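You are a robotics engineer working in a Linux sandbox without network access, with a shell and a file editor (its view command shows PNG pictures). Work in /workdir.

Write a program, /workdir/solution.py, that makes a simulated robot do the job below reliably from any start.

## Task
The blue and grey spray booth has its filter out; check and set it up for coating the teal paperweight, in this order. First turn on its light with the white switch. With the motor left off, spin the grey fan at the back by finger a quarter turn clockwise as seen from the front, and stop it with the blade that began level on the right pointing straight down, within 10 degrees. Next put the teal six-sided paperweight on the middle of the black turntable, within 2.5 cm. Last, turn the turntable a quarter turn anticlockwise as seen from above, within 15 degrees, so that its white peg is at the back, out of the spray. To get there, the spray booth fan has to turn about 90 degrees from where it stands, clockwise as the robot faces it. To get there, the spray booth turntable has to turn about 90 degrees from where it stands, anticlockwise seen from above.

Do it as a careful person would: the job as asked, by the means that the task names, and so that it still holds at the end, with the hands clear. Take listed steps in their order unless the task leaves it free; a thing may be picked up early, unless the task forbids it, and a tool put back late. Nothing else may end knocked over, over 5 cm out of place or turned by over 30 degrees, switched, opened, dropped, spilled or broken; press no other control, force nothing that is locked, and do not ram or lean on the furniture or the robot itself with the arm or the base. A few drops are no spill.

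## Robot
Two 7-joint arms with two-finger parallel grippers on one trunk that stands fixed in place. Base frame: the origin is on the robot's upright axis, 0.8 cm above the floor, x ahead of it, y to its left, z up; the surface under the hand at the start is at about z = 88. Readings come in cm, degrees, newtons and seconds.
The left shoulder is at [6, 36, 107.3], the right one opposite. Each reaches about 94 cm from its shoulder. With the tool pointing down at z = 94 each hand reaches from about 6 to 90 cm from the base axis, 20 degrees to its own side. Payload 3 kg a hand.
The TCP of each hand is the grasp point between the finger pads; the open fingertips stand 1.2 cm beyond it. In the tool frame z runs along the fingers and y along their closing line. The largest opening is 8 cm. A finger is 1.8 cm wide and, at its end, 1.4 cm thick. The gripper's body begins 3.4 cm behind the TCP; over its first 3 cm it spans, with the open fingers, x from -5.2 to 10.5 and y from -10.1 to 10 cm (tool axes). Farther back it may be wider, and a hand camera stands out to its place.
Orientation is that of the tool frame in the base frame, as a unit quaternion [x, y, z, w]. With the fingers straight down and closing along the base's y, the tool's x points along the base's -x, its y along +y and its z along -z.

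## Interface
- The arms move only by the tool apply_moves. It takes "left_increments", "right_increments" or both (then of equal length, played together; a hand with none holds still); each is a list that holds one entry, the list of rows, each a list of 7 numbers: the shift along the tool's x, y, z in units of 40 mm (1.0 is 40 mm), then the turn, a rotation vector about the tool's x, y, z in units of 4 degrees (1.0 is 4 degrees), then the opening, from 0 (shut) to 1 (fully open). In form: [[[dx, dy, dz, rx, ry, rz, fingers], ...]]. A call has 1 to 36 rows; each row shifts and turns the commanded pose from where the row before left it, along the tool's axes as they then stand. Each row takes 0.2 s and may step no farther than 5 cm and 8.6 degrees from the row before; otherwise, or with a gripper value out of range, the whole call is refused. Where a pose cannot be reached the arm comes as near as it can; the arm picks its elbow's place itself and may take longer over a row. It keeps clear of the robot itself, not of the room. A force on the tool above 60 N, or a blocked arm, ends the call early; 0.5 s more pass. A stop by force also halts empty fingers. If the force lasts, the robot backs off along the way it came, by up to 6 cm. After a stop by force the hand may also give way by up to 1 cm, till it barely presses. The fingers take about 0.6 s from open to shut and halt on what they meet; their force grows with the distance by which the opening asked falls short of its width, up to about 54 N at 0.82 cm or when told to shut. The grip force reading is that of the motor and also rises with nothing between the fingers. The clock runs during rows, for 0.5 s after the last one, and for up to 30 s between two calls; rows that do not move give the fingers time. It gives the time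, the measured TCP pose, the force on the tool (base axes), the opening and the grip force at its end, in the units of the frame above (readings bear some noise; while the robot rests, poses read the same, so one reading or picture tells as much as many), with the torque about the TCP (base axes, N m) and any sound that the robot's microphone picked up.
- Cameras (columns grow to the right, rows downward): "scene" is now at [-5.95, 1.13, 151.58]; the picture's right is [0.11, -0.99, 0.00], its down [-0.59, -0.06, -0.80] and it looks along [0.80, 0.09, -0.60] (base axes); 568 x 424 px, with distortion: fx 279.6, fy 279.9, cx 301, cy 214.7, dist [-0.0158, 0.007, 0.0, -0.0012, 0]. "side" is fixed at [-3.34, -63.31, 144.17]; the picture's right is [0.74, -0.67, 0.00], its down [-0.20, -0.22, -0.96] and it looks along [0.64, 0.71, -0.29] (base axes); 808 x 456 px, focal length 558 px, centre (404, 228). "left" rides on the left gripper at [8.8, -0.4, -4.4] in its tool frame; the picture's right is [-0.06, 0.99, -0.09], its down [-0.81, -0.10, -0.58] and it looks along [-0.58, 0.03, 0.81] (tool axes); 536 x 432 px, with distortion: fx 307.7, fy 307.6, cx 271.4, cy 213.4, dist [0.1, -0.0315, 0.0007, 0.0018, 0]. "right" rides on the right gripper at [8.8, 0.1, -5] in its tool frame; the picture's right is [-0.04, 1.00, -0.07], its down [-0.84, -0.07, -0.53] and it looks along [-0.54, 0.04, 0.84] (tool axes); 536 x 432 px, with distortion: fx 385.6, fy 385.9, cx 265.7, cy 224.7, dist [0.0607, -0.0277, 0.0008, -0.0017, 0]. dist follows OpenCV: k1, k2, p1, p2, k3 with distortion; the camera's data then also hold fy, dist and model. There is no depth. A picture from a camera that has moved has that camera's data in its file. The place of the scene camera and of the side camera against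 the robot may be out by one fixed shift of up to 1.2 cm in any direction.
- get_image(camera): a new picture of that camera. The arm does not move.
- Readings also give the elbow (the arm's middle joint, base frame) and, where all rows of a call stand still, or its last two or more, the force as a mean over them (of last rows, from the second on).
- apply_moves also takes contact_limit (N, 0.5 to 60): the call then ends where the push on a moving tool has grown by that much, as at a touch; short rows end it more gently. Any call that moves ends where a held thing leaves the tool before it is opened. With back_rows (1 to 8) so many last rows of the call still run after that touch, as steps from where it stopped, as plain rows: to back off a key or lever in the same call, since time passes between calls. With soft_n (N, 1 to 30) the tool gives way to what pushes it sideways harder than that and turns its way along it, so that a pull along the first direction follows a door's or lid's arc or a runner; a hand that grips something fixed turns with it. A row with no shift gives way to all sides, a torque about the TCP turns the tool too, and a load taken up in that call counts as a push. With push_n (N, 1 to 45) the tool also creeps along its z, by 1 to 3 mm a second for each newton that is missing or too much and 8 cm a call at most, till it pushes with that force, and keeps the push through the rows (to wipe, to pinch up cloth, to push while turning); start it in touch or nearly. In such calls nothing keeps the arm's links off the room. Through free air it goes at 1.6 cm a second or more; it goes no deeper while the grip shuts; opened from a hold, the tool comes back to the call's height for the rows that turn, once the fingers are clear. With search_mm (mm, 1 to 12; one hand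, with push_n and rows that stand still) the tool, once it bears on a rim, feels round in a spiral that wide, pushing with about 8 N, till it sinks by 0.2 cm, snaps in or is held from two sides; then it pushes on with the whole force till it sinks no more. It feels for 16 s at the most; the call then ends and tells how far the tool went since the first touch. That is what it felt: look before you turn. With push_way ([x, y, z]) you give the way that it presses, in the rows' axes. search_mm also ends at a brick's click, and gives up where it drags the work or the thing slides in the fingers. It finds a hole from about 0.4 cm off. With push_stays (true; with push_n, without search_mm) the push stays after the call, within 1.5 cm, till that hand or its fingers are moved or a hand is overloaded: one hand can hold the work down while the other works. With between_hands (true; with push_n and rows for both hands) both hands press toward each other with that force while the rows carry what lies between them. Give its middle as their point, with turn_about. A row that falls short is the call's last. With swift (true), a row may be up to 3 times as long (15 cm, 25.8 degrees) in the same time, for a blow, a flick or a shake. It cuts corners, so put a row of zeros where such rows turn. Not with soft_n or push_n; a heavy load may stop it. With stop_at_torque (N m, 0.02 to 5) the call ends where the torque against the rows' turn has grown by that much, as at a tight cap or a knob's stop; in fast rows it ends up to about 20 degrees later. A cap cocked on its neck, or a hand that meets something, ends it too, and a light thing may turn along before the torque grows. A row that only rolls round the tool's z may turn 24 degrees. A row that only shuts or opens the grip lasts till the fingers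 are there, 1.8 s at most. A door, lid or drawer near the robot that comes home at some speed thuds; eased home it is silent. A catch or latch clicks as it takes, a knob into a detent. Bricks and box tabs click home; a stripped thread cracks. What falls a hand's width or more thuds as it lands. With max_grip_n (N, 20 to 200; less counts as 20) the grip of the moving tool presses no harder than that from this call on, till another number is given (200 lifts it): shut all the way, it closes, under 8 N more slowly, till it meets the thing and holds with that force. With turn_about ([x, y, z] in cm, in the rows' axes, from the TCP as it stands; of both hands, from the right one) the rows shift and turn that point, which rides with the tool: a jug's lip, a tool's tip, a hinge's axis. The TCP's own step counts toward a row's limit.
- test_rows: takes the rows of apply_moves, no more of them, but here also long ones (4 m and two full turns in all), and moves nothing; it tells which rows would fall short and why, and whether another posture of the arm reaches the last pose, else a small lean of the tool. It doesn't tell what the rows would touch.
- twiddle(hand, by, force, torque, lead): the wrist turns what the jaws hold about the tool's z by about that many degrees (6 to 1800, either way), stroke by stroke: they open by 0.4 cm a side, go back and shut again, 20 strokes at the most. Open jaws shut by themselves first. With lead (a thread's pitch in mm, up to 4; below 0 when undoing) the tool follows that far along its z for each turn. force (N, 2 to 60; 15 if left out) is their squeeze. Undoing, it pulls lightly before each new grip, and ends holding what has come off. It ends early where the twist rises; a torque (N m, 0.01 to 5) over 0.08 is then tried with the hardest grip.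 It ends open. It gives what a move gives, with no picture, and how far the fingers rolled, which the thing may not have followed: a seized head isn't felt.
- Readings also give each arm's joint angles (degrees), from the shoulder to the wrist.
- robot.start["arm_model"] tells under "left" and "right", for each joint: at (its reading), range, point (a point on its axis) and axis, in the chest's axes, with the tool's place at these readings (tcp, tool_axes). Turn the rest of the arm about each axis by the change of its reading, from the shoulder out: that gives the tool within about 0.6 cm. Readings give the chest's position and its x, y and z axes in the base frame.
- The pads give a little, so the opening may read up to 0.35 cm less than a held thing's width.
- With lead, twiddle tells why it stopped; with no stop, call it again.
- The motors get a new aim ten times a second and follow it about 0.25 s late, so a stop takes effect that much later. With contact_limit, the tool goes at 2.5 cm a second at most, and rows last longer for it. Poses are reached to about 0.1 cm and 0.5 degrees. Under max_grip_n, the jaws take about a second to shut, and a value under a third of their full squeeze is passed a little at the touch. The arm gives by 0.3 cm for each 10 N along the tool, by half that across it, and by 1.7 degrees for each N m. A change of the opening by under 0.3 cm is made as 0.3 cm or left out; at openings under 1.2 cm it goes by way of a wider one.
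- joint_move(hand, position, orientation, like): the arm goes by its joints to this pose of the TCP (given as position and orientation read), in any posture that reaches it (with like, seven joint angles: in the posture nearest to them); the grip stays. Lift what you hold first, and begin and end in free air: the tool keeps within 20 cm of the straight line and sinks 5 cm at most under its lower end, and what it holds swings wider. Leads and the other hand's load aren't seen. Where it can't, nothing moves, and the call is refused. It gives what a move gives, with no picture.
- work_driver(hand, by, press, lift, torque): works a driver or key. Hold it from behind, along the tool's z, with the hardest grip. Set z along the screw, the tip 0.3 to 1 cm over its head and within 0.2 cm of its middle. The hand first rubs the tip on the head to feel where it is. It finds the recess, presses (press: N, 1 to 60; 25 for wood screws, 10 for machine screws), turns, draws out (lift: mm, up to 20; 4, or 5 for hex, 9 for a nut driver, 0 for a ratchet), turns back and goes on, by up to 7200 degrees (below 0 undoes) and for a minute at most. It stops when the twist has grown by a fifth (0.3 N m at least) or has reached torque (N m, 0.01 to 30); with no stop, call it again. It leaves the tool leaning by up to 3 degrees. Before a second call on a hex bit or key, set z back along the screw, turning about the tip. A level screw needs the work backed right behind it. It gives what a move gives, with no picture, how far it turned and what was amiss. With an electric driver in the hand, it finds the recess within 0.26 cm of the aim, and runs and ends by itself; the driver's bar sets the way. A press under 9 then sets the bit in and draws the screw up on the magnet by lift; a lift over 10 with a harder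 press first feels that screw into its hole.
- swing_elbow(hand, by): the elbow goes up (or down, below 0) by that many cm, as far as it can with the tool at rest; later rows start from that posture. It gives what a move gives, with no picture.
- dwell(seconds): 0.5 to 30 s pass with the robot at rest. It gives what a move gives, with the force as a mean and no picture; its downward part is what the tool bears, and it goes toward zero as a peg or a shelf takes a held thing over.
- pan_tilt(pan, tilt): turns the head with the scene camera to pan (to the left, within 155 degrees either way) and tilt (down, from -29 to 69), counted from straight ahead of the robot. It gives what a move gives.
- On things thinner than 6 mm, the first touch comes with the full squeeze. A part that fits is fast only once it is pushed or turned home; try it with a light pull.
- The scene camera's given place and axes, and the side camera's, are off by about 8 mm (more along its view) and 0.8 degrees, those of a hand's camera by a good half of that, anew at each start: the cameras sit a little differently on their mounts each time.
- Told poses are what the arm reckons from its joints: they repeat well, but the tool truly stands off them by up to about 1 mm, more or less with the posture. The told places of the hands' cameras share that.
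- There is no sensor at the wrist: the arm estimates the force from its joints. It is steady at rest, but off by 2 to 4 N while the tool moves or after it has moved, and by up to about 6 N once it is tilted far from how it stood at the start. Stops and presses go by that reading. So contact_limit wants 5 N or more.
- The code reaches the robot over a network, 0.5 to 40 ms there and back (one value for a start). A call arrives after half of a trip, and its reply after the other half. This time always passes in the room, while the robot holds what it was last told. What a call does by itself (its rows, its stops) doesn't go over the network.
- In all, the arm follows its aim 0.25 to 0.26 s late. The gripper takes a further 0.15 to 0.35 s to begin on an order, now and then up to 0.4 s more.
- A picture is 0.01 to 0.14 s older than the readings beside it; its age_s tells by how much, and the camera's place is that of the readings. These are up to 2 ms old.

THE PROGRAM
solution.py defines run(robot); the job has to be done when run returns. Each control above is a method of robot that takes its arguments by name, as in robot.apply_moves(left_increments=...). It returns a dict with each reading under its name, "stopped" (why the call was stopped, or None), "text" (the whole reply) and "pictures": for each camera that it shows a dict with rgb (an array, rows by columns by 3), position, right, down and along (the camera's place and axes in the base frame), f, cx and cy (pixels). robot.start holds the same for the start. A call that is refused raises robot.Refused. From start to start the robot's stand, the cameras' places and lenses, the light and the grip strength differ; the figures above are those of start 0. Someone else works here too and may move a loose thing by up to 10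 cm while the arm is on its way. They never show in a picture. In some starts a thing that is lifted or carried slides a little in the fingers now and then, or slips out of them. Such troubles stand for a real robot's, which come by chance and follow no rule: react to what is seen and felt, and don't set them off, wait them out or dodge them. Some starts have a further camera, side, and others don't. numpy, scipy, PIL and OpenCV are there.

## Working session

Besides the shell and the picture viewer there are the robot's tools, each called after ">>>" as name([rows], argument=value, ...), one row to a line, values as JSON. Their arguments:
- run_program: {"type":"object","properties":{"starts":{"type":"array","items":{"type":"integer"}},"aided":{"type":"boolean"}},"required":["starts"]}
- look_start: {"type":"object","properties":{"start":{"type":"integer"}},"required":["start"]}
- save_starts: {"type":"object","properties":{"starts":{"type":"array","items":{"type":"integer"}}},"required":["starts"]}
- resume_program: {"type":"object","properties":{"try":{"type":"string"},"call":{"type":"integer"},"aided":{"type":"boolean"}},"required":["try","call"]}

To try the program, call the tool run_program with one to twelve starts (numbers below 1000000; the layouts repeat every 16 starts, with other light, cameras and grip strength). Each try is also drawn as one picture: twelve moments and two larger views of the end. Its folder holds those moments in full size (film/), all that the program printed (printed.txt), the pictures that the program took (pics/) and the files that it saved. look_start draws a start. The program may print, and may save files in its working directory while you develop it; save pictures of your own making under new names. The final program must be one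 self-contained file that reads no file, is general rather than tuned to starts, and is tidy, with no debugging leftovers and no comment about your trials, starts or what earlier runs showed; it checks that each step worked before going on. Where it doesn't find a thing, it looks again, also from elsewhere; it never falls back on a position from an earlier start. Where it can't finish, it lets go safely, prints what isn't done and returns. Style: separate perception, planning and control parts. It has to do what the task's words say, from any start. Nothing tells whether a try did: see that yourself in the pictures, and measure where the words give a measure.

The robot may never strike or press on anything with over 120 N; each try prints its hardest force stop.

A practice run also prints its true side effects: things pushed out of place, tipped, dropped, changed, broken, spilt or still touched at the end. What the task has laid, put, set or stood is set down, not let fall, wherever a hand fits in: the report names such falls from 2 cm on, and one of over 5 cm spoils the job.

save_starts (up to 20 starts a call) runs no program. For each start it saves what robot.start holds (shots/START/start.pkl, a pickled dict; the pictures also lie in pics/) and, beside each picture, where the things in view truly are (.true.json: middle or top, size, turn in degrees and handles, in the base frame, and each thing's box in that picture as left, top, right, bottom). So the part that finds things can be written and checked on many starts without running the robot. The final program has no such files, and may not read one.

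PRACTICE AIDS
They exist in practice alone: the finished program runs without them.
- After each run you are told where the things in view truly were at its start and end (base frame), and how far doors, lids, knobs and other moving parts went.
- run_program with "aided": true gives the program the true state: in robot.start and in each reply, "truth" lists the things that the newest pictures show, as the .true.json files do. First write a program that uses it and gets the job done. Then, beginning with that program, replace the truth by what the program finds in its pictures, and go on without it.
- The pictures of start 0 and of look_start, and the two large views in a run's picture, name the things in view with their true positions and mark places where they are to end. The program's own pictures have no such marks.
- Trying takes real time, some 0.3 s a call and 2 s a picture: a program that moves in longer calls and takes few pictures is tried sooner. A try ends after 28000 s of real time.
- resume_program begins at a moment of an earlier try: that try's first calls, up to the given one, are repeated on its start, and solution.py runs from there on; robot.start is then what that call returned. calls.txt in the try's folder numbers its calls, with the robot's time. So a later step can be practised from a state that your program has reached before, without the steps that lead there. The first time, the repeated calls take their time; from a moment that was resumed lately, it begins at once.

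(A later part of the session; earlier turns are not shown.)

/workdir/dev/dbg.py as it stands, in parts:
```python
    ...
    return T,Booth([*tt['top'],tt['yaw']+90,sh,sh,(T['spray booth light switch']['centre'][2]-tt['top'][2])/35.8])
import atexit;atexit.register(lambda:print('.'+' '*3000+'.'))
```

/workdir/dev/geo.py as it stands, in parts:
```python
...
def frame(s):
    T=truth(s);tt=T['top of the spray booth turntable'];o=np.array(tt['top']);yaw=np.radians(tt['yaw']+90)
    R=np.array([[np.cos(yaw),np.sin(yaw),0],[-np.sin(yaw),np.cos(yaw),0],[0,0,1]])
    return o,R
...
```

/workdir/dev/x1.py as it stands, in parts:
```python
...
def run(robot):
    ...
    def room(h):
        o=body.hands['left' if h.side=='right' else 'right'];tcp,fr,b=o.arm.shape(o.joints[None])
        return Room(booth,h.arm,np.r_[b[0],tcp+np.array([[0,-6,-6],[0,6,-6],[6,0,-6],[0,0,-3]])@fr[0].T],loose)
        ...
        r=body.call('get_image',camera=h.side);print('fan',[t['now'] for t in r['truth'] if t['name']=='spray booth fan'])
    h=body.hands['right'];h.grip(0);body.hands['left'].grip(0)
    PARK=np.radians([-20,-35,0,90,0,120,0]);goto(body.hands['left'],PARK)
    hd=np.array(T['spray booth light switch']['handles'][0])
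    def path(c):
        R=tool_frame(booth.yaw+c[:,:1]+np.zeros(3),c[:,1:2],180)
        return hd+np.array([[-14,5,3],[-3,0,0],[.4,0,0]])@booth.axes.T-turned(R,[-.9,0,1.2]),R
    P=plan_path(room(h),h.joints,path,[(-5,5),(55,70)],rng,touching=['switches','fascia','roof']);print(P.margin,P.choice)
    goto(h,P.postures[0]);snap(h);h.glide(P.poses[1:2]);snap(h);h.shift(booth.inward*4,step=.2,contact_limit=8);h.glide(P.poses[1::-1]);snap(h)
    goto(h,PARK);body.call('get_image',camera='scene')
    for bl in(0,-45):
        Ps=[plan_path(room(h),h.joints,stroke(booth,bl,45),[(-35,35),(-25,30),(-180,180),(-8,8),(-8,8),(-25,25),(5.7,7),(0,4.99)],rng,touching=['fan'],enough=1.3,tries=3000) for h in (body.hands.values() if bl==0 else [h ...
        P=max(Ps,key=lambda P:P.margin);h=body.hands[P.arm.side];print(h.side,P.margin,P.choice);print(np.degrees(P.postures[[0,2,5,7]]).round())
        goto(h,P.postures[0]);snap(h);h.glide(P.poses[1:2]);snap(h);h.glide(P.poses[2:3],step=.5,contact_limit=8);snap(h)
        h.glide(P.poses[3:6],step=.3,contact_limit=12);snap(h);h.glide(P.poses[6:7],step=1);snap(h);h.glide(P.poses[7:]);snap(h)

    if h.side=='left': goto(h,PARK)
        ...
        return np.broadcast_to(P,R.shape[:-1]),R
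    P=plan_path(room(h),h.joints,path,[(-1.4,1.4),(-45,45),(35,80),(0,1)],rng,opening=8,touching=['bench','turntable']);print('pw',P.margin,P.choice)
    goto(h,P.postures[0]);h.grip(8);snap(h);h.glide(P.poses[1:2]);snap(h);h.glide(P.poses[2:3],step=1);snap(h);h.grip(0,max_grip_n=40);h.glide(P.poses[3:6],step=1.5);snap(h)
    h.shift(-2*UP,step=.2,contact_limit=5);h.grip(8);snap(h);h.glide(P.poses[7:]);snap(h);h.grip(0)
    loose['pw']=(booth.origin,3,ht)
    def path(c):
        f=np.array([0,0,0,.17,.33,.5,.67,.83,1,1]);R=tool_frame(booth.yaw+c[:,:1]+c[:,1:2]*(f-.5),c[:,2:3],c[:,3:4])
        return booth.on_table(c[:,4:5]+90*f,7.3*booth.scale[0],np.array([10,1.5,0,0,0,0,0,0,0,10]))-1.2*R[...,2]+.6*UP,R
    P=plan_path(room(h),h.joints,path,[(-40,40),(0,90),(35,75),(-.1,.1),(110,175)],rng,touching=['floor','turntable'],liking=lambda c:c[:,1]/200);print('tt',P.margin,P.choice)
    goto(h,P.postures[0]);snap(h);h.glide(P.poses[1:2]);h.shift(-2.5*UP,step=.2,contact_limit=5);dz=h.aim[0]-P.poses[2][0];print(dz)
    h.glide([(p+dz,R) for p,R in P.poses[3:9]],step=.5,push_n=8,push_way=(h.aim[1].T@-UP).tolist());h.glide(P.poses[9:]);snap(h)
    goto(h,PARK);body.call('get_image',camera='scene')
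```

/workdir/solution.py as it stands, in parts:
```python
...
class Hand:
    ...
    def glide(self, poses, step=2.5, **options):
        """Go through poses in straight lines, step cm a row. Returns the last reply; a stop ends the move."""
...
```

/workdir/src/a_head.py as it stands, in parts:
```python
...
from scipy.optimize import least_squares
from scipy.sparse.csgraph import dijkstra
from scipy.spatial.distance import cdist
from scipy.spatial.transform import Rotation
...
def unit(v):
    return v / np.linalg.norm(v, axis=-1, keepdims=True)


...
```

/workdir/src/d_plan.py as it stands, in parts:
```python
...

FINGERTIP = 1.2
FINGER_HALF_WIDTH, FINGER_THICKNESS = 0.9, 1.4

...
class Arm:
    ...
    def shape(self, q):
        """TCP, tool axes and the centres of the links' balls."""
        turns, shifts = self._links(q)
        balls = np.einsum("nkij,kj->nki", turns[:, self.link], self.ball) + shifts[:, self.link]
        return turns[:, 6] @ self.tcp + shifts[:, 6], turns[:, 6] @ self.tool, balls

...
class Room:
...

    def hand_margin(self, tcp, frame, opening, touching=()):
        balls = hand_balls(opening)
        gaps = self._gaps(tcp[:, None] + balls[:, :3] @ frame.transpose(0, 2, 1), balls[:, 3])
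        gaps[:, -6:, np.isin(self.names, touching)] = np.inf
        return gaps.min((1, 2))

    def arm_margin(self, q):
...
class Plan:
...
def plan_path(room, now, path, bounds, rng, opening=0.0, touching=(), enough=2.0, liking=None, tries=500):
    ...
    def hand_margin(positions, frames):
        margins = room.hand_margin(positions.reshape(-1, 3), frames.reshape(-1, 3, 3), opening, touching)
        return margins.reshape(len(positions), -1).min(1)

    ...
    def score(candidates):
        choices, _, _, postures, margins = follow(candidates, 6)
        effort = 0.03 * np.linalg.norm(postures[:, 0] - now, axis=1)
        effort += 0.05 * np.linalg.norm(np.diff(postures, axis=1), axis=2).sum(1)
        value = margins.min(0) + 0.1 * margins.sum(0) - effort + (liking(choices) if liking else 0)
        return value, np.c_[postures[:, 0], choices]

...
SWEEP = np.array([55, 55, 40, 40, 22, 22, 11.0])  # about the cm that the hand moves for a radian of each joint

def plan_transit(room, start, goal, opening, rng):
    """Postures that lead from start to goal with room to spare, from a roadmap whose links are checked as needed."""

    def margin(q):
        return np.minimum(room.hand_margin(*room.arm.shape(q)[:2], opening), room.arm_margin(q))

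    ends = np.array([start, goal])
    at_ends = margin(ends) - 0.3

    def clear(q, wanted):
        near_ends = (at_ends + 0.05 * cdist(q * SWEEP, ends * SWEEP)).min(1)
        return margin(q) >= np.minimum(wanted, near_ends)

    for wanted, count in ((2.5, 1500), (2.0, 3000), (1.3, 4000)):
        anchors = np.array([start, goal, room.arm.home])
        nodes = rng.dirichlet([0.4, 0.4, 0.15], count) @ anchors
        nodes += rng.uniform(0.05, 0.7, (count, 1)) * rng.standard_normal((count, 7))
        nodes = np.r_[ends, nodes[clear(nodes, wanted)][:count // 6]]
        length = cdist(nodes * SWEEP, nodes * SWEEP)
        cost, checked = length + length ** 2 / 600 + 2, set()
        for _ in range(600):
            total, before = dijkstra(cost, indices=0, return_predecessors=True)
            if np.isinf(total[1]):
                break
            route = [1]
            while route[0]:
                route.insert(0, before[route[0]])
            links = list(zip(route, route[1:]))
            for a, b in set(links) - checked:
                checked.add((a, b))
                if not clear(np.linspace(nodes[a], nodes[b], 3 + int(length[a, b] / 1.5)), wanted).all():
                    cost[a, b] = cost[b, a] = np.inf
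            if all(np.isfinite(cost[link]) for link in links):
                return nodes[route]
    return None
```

```bash
cd /workdir; python3 - <<'E'
s=open('src/d_plan.py').read()
s=s[:s.index('def plan_transit')]+'''def plan_transit(room, start, goal, opening, rng):
    """Postures that lead from start to goal with room to spare: two trees grow till they meet. None if they do not."""

    def margin(q):
        return np.minimum(room.hand_margin(*room.arm.shape(q)[:2], opening), room.arm_margin(q))

    def apart(these, those):
        return cdist(these * SWEEP, those * SWEEP)

    def clear(q):
        return margin(q) >= np.minimum(wanted, (at_ends + 0.04 * apart(q, ends)).min(1))

    def line(a, b, spacing):
        return np.linspace(a, b, 2 + int(np.linalg.norm((b - a) * SWEEP) / spacing))

    def joined(a, b):
        return clear(line(a, b, 10)).all() and clear(line(a, b, 1.5)).all()

    def grow(nodes, parents):
        aims = rng.dirichlet([0.4, 0.4, 0.3], 24) @ np.array([start, goal, READY])
        aims[::3] = nodes[rng.integers(len(nodes), size=8)]
        aims += rng.uniform(0.1, 0.8, (24, 1)) * rng.standard_normal((24, 7))
        roots = apart(aims, nodes).argmin(1)
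        ways = unit((aims - nodes[roots]) * SWEEP) / SWEEP
        twigs = nodes[roots, None] + np.arange(2, 25, 2)[:, None] * ways[:, None]
        lengths = clear(twigs.reshape(-1, 7)).reshape(24, -1).cumprod(1).sum(1)
        grown = lengths > 1
        return np.r_[nodes, twigs[grown, lengths[grown] - 2]], np.r_[parents, roots[grown]]

    def to_root(tree, index):
        return [tree[0][index]] + (to_root(tree, tree[1][index]) if index else [])

    def shortened(route):
        points = np.concatenate([route[:1]] + [line(a, b, 8)[1:] for a, b in zip(route, route[1:])])
        kept = [0]
        while kept[-1] < len(points) - 1:
            onward = range(len(points) - 1, kept[-1] + 1, -1)
            kept.append(next((i for i in onward if joined(points[kept[-1]], points[i])), kept[-1] + 1))
        return points[kept]

    ends = np.array([start, goal])
    at_ends = margin(ends) - 0.3
    trees = [(end[None], np.zeros(1, int)) for end in ends]
    for wanted in np.linspace(2.5, 1.2, 400):
        if len(trees[0][0]) == 1 and joined(start, goal):
            return ends
        old = [len(nodes) for nodes, _ in trees]
        trees = [grow(*tree) for tree in trees]
        gaps = apart(trees[0][0], trees[1][0])
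        gaps[:old[0], :old[1]] = np.inf
        for a, b in zip(*np.unravel_index(np.argsort(gaps, axis=None)[:3], gaps.shape)):
            if joined(trees[0][0][a], trees[1][0][b]):
                route = np.array(to_root(trees[0], a)[::-1] + to_root(trees[1], b))
                return shortened(shortened(route[::-1])[::-1])
    return None


'''
s=s.replace('''    def hand_margin(self, tcp, frame, opening, touching=()):
''','''    def hand_margin(self, tcp, frame, opening, touching=()):
        if len(tcp) > 200:
            return np.concatenate([self.hand_margin(tcp[i:i + 200], frame[i:i + 200], opening, touching)
                                   for i in range(0, len(tcp), 200)])
''')
s=s.replace("FINGERTIP = 1.2\n","READY = np.radians([10, -20, 5, 125, 0, 60, 0])  # a posture with the elbow up and the hand ahead\nFINGERTIP = 1.2\n")
s=s.replace("effort = 0.03 * np.linalg.norm(postures[:, 0] - now, axis=1)","effort = 0.06 * np.linalg.norm(postures[:, 0] - now, axis=1)\n        effort += 0.05 * ((postures - READY)[..., [0, 2]] ** 2).sum(2).mean(1)")
open('src/d_plan.py','w').write(s)
s=open('src/a_head.py').read().replace("from scipy.sparse.csgraph import dijkstra\n","");open('src/a_head.py','w').write(s)
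s=open('dev/dbg.py').read()
s=s[:s.index('import atexit')]+'''
import builtins
_log=open('log.txt','w')
def print(*a):
    builtins.print(*a,file=_log,flush=True)
'''
open('dev/dbg.py','w').write(s)
s=open('dev/x1.py').read().replace("contact_limit=8);h.glide(P.poses[1::-1])","contact_limit=20);h.glide(P.poses[1::-1])").replace("c[:,1]/200","c[:,1]/1000")
open('dev/x1.py','w').write(s)
E
cat src/{a,b,d,e}_*.py dev/dbg.py dev/x1.py > solution.py
```

```text
(no output)
```

>>> run_program(starts=[6,12,7,14], aided=true)

```text
start 6: the program ran to its end; ended at 147 s after 106 calls; force stops 0; side effects: none; picture: runs/007_start6/film.png
truly, at the start (base frame, cm): spray booth light switch middle [48.7, -31.9, 108.9], turned to -0.0 degrees (shut 0.0, open 24.0); spray booth fan middle [74.6, -12.0, 92.8], turned to -0.0 degrees (shut 0.0, open 360.0); dull resin paperweight middle [31.3, -16.4, 78.0], turned 97.0 degrees; top of the spray booth turntable top [53.4, -14.6, 78.0], turned -83.0 degrees; spray booth turntable middle [53.4, -14.7, 77.6], turned to 0.0 degrees (shut 0.0, open 360.0); spray booth fan switch middle [48.1, -27.4, 108.9], turned to -0.0 degrees (shut 0.0, open 24.0); can of clear sealer button middle [42.6, 18.0, 91.6], slid to -0.0 (shut 0.0, open 0.3); can of gold spray paint button middle [29.7, 10.9, 91.6], slid to -0.0 (shut 0.0, open 0.3)
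truly, at the end (base frame, cm): spray booth light switch middle [48.7, -31.9, 109.0], turned to 24.0 degrees (shut 0.0, open 24.0); spray booth fan middle [74.6, -12.0, 92.8], turned to 86.4 degrees (shut 0.0, open 360.0); dull resin paperweight middle [53.4, -14.6, 80.1], turned -150.0 degrees; top of the spray booth turntable top [53.4, -14.6, 78.0], turned -1.0 degrees; spray booth turntable middle [53.5, -14.6, 77.6], turned to 81.8 degrees (shut 0.0, open 360.0); travel tumbler middle [69.1, 49.0, 140.7], turned -6.0 degrees
truly, parts that move: spray booth light switch turns from 0 (shut) to 24 (open) degrees: -0 at the start, -0 to 24 on the way, 24 at the end; spray booth fan turns from 0 (shut) to 360 (open) degrees: -0 at the start, -0 to 86.4 on the way, 86.4 at the end; spray booth turntable turns from 0 (shut) to 360 (open) degrees: 0 at the start, -0.3 to 81.8 on the way, 81.8 at the end; spray booth fan switch turns from 0 (shut) to 24 (open) degrees: -0 at the start, -0 to -0 on the way, -0 at the end; can of clear sealer button slides from 0 (shut) to 3 (open) mm: -0 at the start, -0 to -0 on the way, -0 at the end; can of gold spray paint button slides from 0 (shut) to 3 (open) mm: -0 at the start, -0 to -0 on the way, -0 at the end; machine counter acrylics drawer slides from 0 (shut) to 370 (open) mm: 0 at the start, 0 to 0 on the way, 0 at the end; mug press clamp slides from 0 (shut) to 19 (open) mm: -0 at the start, -0 to -0 on the way, -0 at the end

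start 12: the program ran to its end; ended at 110 s after 78 calls; force stops 0; side effects: none; picture: runs/007_start12/film.png
truly, at the start (base frame, cm): spray booth light switch middle [58.9, -26.0, 139.7], turned to -0.0 degrees (shut 0.0, open 24.0); spray booth fan middle [93.3, -10.7, 119.3], turned to 0.0 degrees (shut 0.0, open 360.0); dull resin paperweight middle [43.6, -3.9, 100.4], turned 83.0 degrees; top of the spray booth turntable top [68.9, -7.8, 100.5], turned -97.0 degrees; spray booth turntable middle [68.9, -8.0, 100.0], turned to 0.0 degrees (shut 0.0, open 360.0); spray booth fan switch middle [59.5, -20.7, 139.7], turned to -0.0 degrees (shut 0.0, open 24.0); can of gold spray paint button middle [51.8, 27.8, 117.8], slid to -0.0 (shut 0.0, open 0.3)
truly, at the end (base frame, cm): spray booth light switch middle [58.9, -26.0, 139.9], turned to 24.0 degrees (shut 0.0, open 24.0); spray booth fan middle [93.3, -10.7, 119.3], turned to 97.4 degrees (shut 0.0, open 360.0); dull resin paperweight middle [68.8, -8.3, 103.1], turned -172.0 degrees; top of the spray booth turntable top [68.9, -7.8, 100.5], turned -12.0 degrees; spray booth turntable middle [69.0, -7.9, 100.0], turned to 84.2 degrees (shut 0.0, open 360.0); spray booth fan switch middle [59.5, -20.7, 139.7], turned to -0.0 degrees (shut 0.0, open 24.0); can of gold spray paint button middle [51.8, 27.8, 117.8], slid to -0.0 (shut 0.0, open 0.3)
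truly, parts that move: spray booth light switch turns from 0 (shut) to 24 (open) degrees: -0 at the start, -0 to 24 on the way, 24 at the end; spray booth fan turns from 0 (shut) to 360 (open) degrees: 0 at the start, 0 to 97.4 on the way, 97.4 at the end; spray booth turntable turns from 0 (shut) to 360 (open) degrees: 0 at the start, -0.4 to 84.2 on the way, 84.2 at the end; spray booth fan switch turns from 0 (shut) to 24 (open) degrees: -0 at the start, -0 to -0 on the way, -0 at the end; can of gold spray paint button slides from 0 (shut) to 3 (open) mm: -0 at the start, -0 to -0 on the way, -0 at the end; can of clear sealer button slides from 0 (shut) to 3 (open) mm: -0 at the start, -0 to -0 on the way, -0 at the end; machine counter acrylics drawer slides from 0 (shut) to 427 (open) mm: 0 at the start, 0 to 0 on the way, 0 at the end

start 7: the program ran to its end; ended at 116 s after 81 calls; force stops 0; side effects: none; picture: runs/007_start7/film.png
truly, at the start (base frame, cm): spray booth light switch middle [56.3, -15.7, 120.2], turned to -0.0 degrees (shut 0.0, open 24.0); spray booth fan middle [85.5, 5.6, 102.7], turned to -0.0 degrees (shut 0.0, open 360.0); dull resin paperweight middle [37.4, 2.1, 86.3], turned 95.0 degrees; top of the spray booth turntable top [62.0, 3.4, 86.5], turned -85.0 degrees; spray booth turntable middle [62.0, 3.3, 86.1], turned to 0.0 degrees (shut 0.0, open 360.0); spray booth fan switch middle [55.8, -10.6, 120.2], turned to -0.0 degrees (shut 0.0, open 24.0); can of gold spray paint button middle [38.3, 34.3, 101.4], slid to -0.0 (shut 0.0, open 0.3)
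truly, at the end (base frame, cm): spray booth light switch middle [56.3, -15.7, 120.3], turned to 24.0 degrees (shut 0.0, open 24.0); spray booth fan middle [85.5, 5.6, 102.7], turned to 94.6 degrees (shut 0.0, open 360.0); dull resin paperweight middle [62.1, 3.3, 88.6], turned -161.0 degrees; top of the spray booth turntable top [62.0, 3.4, 86.5], turned 1.0 degrees; spray booth turntable middle [62.1, 3.4, 86.1], turned to 85.9 degrees (shut 0.0, open 360.0)
truly, parts that move: spray booth light switch turns from 0 (shut) to 24 (open) degrees: -0 at the start, -0 to 24 on the way, 24 at the end; spray booth fan turns from 0 (shut) to 360 (open) degrees: -0 at the start, -0 to 94.6 on the way, 94.6 at the end; spray booth turntable turns from 0 (shut) to 360 (open) degrees: 0 at the start, 0 to 86.1 on the way, 85.9 at the end; spray booth fan switch turns from 0 (shut) to 24 (open) degrees: -0 at the start, -0 to -0 on the way, -0 at the end; can of gold spray paint button slides from 0 (shut) to 3 (open) mm: -0 at the start, -0 to -0 on the way, -0 at the end; can of clear sealer button slides from 0 (shut) to 3 (open) mm: -0 at the start, -0 to -0 on the way, -0 at the end; machine counter acrylics drawer slides from 0 (shut) to 410 (open) mm: 0 at the start, 0 to 0 on the way, 0 at the end; machine counter clay drawer slides from 0 (shut) to 410 (open) mm: 0 at the start, 0 to 0 on the way, 0 at the end

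start 14: the program ran to its end; ended at 109 s after 77 calls; force stops 0; side effects: none; picture: runs/007_start14/film.png
truly, at the start (base frame, cm): spray booth light switch middle [66.5, -32.3, 122.7], turned to -0.0 degrees (shut 0.0, open 24.0); spray booth fan middle [93.6, -13.9, 104.6], turned to -0.0 degrees (shut 0.0, open 360.0); dull resin paperweight middle [50.0, -15.7, 87.7], turned 94.0 degrees; top of the spray booth turntable top [72.3, -15.2, 87.9], turned -86.0 degrees; spray booth turntable middle [72.3, -15.3, 87.5], turned to 0.0 degrees (shut 0.0, open 360.0); spray booth fan switch middle [66.2, -27.7, 122.7], turned to -0.0 degrees (shut 0.0, open 24.0); can of gold spray paint button middle [50.5, 13.2, 103.3], slid to -0.0 (shut 0.0, open 0.3); can of clear sealer button middle [68.8, 10.0, 103.3], slid to -0.0 (shut 0.0, open 0.3); can of gold spray paint middle [50.5, 13.2, 93.9], turned -85.0 degrees
truly, at the end (base frame, cm): spray booth light switch middle [66.5, -32.3, 122.9], turned to 24.0 degrees (shut 0.0, open 24.0); spray booth fan middle [93.6, -13.9, 104.6], turned to 93.4 degrees (shut 0.0, open 360.0); dull resin paperweight middle [72.2, -15.2, 90.1], turned -168.0 degrees; top of the spray booth turntable top [72.3, -15.2, 87.9], turned -3.0 degrees; spray booth turntable middle [72.4, -15.3, 87.5], turned to 83.6 degrees (shut 0.0, open 360.0)
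truly, parts that move: spray booth light switch turns from 0 (shut) to 24 (open) degrees: -0 at the start, -0 to 24 on the way, 24 at the end; spray booth fan turns from 0 (shut) to 360 (open) degrees: -0 at the start, -0 to 93.4 on the way, 93.4 at the end; spray booth turntable turns from 0 (shut) to 360 (open) degrees: 0 at the start, 0 to 83.6 on the way, 83.6 at the end; spray booth fan switch turns from 0 (shut) to 24 (open) degrees: -0 at the start, -0 to -0 on the way, -0 at the end; can of gold spray paint button slides from 0 (shut) to 3 (open) mm: -0 at the start, -0 to -0 on the way, -0 at the end; can of clear sealer button slides from 0 (shut) to 3 (open) mm: -0 at the start, -0 to -0 on the way, -0 at the end; machine counter acrylics drawer slides from 0 (shut) to 371 (open) mm: 0 at the start, 0 to 0 on the way, 0 at the end; machine counter clay drawer slides from 0 (shut) to 371 (open) mm: 0 at the start, 0 to 0 on the way, 0 at the end
```

```bash
cd /workdir && ls -la . src dev runs && cat src/a_head.py src/b_booth.py
```

```text
.:
total 64
drwxr-xr-x  8 agent agent  4096 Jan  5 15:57 .
drwxr-xr-x 22 root  root   4096 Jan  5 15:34 ..
drwxr-xr-x  2 agent agent  4096 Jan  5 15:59 dev
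drwxr-xr-x  2 agent agent  4096 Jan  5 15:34 pics
drwxr-xr-x 15 agent agent  4096 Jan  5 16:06 runs
drwxr-xr-x 22 agent agent  4096 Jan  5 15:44 shots
-rw-r--r--  1 agent agent 29042 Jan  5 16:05 solution.py
drwxr-xr-x  2 agent agent  4096 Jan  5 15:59 src
drwxr-xr-x  3 agent agent  4096 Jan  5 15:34 start0

dev:
total 5496
drwxr-xr-x 2 agent agent    4096 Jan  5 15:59 .
drwxr-xr-x 8 agent agent    4096 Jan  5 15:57 ..
-rw-r--r-- 1 agent agent    3610 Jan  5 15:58 a.txt
-rw-r--r-- 1 agent agent    3606 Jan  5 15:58 b.txt
-rw-r--r-- 1 agent agent    2250 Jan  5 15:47 base.py
-rw-r--r-- 1 agent agent    1436 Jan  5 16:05 dbg.py
-rw-r--r-- 1 agent agent    1585 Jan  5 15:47 geo.py
-rw-r--r-- 1 agent agent    2654 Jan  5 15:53 kin.py
-rw-r--r-- 1 agent agent 2363253 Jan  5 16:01 m1.png
-rw-r--r-- 1 agent agent 3186342 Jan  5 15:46 m2.png
-rw-r--r-- 1 agent agent     776 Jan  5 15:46 mont.py
-rw-r--r-- 1 agent agent    1577 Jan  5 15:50 t1.py
-rw-r--r-- 1 agent agent    1921 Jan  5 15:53 t2.py
-rw-r--r-- 1 agent agent    1808 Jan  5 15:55 t3.py
-rw-r--r-- 1 agent agent    1517 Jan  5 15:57 t4.py
-rw-r--r-- 1 agent agent     802 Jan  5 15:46 tab.py
-rw-r--r-- 1 agent agent     621 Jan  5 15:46 tr.py
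-rw-r--r-- 1 agent agent    2524 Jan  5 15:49 tri.py
-rw-r--r-- 1 agent agent    1999 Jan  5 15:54 world.py
-rw-r--r-- 1 agent agent    4319 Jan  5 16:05 x1.py

runs:
total 60
drwxr-xr-x 15 agent agent 4096 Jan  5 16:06 .
drwxr-xr-x  8 agent agent 4096 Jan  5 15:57 ..
drwxr-xr-x  4 agent agent 4096 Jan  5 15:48 002_start0
drwxr-xr-x  4 agent agent 4096 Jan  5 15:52 003_start0
drwxr-xr-x  4 agent agent 4096 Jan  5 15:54 004_start6
drwxr-xr-x  4 agent agent 4096 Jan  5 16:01 005_start0
drwxr-xr-x  4 agent agent 4096 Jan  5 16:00 005_start6
drwxr-xr-x  4 agent agent 4096 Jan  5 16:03 006_start12
drwxr-xr-x  4 agent agent 4096 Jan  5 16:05 006_start14
drwxr-xr-x  4 agent agent 4096 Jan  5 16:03 006_start6
drwxr-xr-x  4 agent agent 4096 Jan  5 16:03 006_start7
drwxr-xr-x  4 agent agent 4096 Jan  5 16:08 007_start12
drwxr-xr-x  4 agent agent 4096 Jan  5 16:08 007_start14
drwxr-xr-x  4 agent agent 4096 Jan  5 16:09 007_start6
drwxr-xr-x  4 agent agent 4096 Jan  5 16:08 007_start7

src:
total 36
drwxr-xr-x 2 agent agent  4096 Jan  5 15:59 .
drwxr-xr-x 8 agent agent  4096 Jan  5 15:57 ..
-rw-r--r-- 1 agent agent  2687 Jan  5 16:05 a_head.py
-rw-r--r-- 1 agent agent  3451 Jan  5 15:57 b_booth.py
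-rw-r--r-- 1 agent agent 13201 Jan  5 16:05 d_plan.py
-rw-r--r-- 1 agent agent  3948 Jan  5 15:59 e_control.py
"""Set up the spray booth: light on, fan a quarter turn, paperweight on the turntable, turntable a quarter turn.

Lengths are in cm and angles in degrees, except joint vectors, which are in radians.
"""
import cv2
import numpy as np
from scipy.ndimage import map_coordinates
from scipy.optimize import least_squares
from scipy.spatial.distance import cdist
from scipy.spatial.transform import Rotation


class Unfinished(Exception):
    """A step cannot be completed."""


# ======================================================================================================
# Geometry
# ======================================================================================================

UP = np.array([0.0, 0.0, 1.0])


def unit(v):
    return v / np.linalg.norm(v, axis=-1, keepdims=True)


def wrap(angle, period=360.0):
    return (angle + period / 2) % period - period / 2


def cos(angle):
    return np.cos(np.radians(angle))


def sin(angle):
    return np.sin(np.radians(angle))


def vectors(x, y, z):
    return np.stack(np.broadcast_arrays(x, y, z), axis=-1).astype(float)


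def turned(rotations, v):
    return (rotations @ np.asarray(v, float)[..., None])[..., 0]


def tool_frame(yaw, pitch, roll):
    """Tool axes for fingers that head toward yaw and dip by pitch; at roll 0 the hand camera is on top."""
    angles = vectors(yaw, pitch, roll)
    level = np.array([[0.0, 0, 1], [0, -1, 0], [1, 0, 0]])
    frames = Rotation.from_euler("ZYX", angles.reshape(-1, 3), degrees=True).as_matrix() @ level
    return frames.reshape(angles.shape + (3,))


def evolve(score, start, spread, rng, rounds=((96, 5), (32, 5), (10, 6), (3, 8)), brood=240):
    """Maximise a score with many independent hill climbers, of which ever fewer are kept.

    score maps candidates (rows) to their values and their repaired forms. Returns the survivors, best first.
    """
    values, best = score(start)
    for kept, generations in rounds:
        order = np.argsort(-values)[:kept]
        values, best = values[order], best[order]
        rows, each = np.arange(len(best)), max(3, min(40, brood // len(best)))
        for _ in range(generations):
            reach = 10 ** rng.uniform(-1.2, 0, (len(best), each, 1))
            young = best[:, None] + reach * spread * rng.standard_normal((len(best), each, len(spread)))
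            young_values, young = score(young.reshape(-1, len(spread)))
            pick = rows * each + young_values.reshape(-1, each).argmax(1)
            better = young_values[pick] > values
            values[better], best[better] = young_values[pick][better], young[pick][better]
    order = np.argsort(-values)
    return values[order], best[order]


# ======================================================================================================
# The booth's shape
# ======================================================================================================
# Booth frame: origin on the middle of the turntable's top, x toward the fan, y to the left, z up. These are
# proportions only: the booth's place, heading and its size along each axis are measured from the pictures.

BENCH, FLOOR, ROOF = -2.5, -1.8, 37.0
LIP, SIDE_FRONT, FASCIA, RAIL_FRONT, BACK, DUCT_END = -15.5, -10.3, -6.8, 13.8, 17.8, 26.2
DUCT_SIDE, RAIL_IN, RAIL_OUT, SIDE = 10.4, 12.0, 15.4, 23.0
DUCT_LOW, DUCT_HIGH, RAIL_TOP, FASCIA_LOW, FASCIA_TOP = 5.8, 28.4, 30.5, 33.4, 38.0
FAN_HEIGHT, FAN_FRONT, FAN_REAR, FAN_RADIUS, BLADE_HALF_WIDTH, BLADE_PITCH = 17.1, 21.7, 23.1, 9.6, 1.85, 72.0
TABLE_RADIUS, PEG_ORBIT, PEG_HEIGHT = 9.7, 8.3, 3.0

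SOLIDS = {
    "bench": (-32, 40, -200, 200, -90, BENCH),
    "floor": (LIP, BACK, -24, 24, -9, FLOOR),
    "turntable": (-TABLE_RADIUS, TABLE_RADIUS, -TABLE_RADIUS, TABLE_RADIUS, -9, 0),
    "left wall": (SIDE_FRONT, BACK, SIDE, SIDE + 0.7, -9, ROOF),
    "right wall": (SIDE_FRONT, BACK, -SIDE - 0.7, -SIDE, -9, ROOF),
    "fascia": (FASCIA, FASCIA + 0.8, -SIDE, SIDE, FASCIA_LOW, FASCIA_TOP),
    "roof": (FASCIA, 11.5, -SIDE, SIDE, 35.5, FASCIA_TOP),
    "under duct": (BACK, 30, -SIDE, SIDE, -9, DUCT_LOW),
    "over duct": (BACK, 30, -SIDE, SIDE, DUCT_HIGH, ROOF),
    "left of duct": (BACK, 30, DUCT_SIDE, SIDE, -9, ROOF),
    "right of duct": (BACK, 30, -SIDE, -DUCT_SIDE, -9, ROOF),
    "left rail": (RAIL_FRONT, 30, RAIL_IN, RAIL_OUT, -9, RAIL_TOP),
    "right rail": (RAIL_FRONT, 30, -RAIL_OUT, -RAIL_IN, -9, RAIL_TOP),
}
KEEP_OUT = {
    "fan": (FAN_FRONT, 30, -DUCT_SIDE, DUCT_SIDE, DUCT_LOW, DUCT_HIGH),
    "switches": (FASCIA - 1, FASCIA, -19, -11.5, 34, 37.5),
    "wall and shelves": (5, 60, -200, 200, 48, 200),
    "things on the left": (-28, 40, 25, 200, -9, 19),
    "things on the right": (-20, 40, -200, -48, -9, 25),
    "side bench": (-200, 40, -200, -60, -90, BENCH),
    "things on the side bench": (-200, 40, -200, -80, -90, 200),
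}


class Booth:
    """Place (x, y, z), heading and scale (x, y, z) of the booth."""

    def __init__(self, values):
        self.values = np.array(values, float)
        self.origin, self.yaw, self.scale = self.values[:3], self.values[3], self.values[4:7]
        c, s = cos(self.yaw), sin(self.yaw)
        self.axes = np.array([[c, -s, 0], [s, c, 0], [0, 0, 1]])
        self.inward = self.axes[:, 0]

    def place(self, points):
        """Base-frame places of points given in the booth's proportions."""
        return self.origin + (np.asarray(points) * self.scale) @ self.axes.T

    def offsets(self, points):
        """Base-frame points in cm along the booth's axes."""
        return (points - self.origin) @ self.axes

    def on_fan(self, angle, radius, depth=0.0):
        """A point by the fan's front; the angle counts anticlockwise from level right, seen from the front."""
        offset = vectors(depth, -radius * cos(angle), radius * sin(angle))
        return self.place([FAN_FRONT, 0, FAN_HEIGHT]) + offset @ self.axes.T

    def on_table(self, angle, radius, height=0.0):
        """A point over the turntable; the angle counts anticlockwise from the back, seen from above."""
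        return self.origin + vectors(radius * cos(angle), radius * sin(angle), height) @ self.axes.T
```

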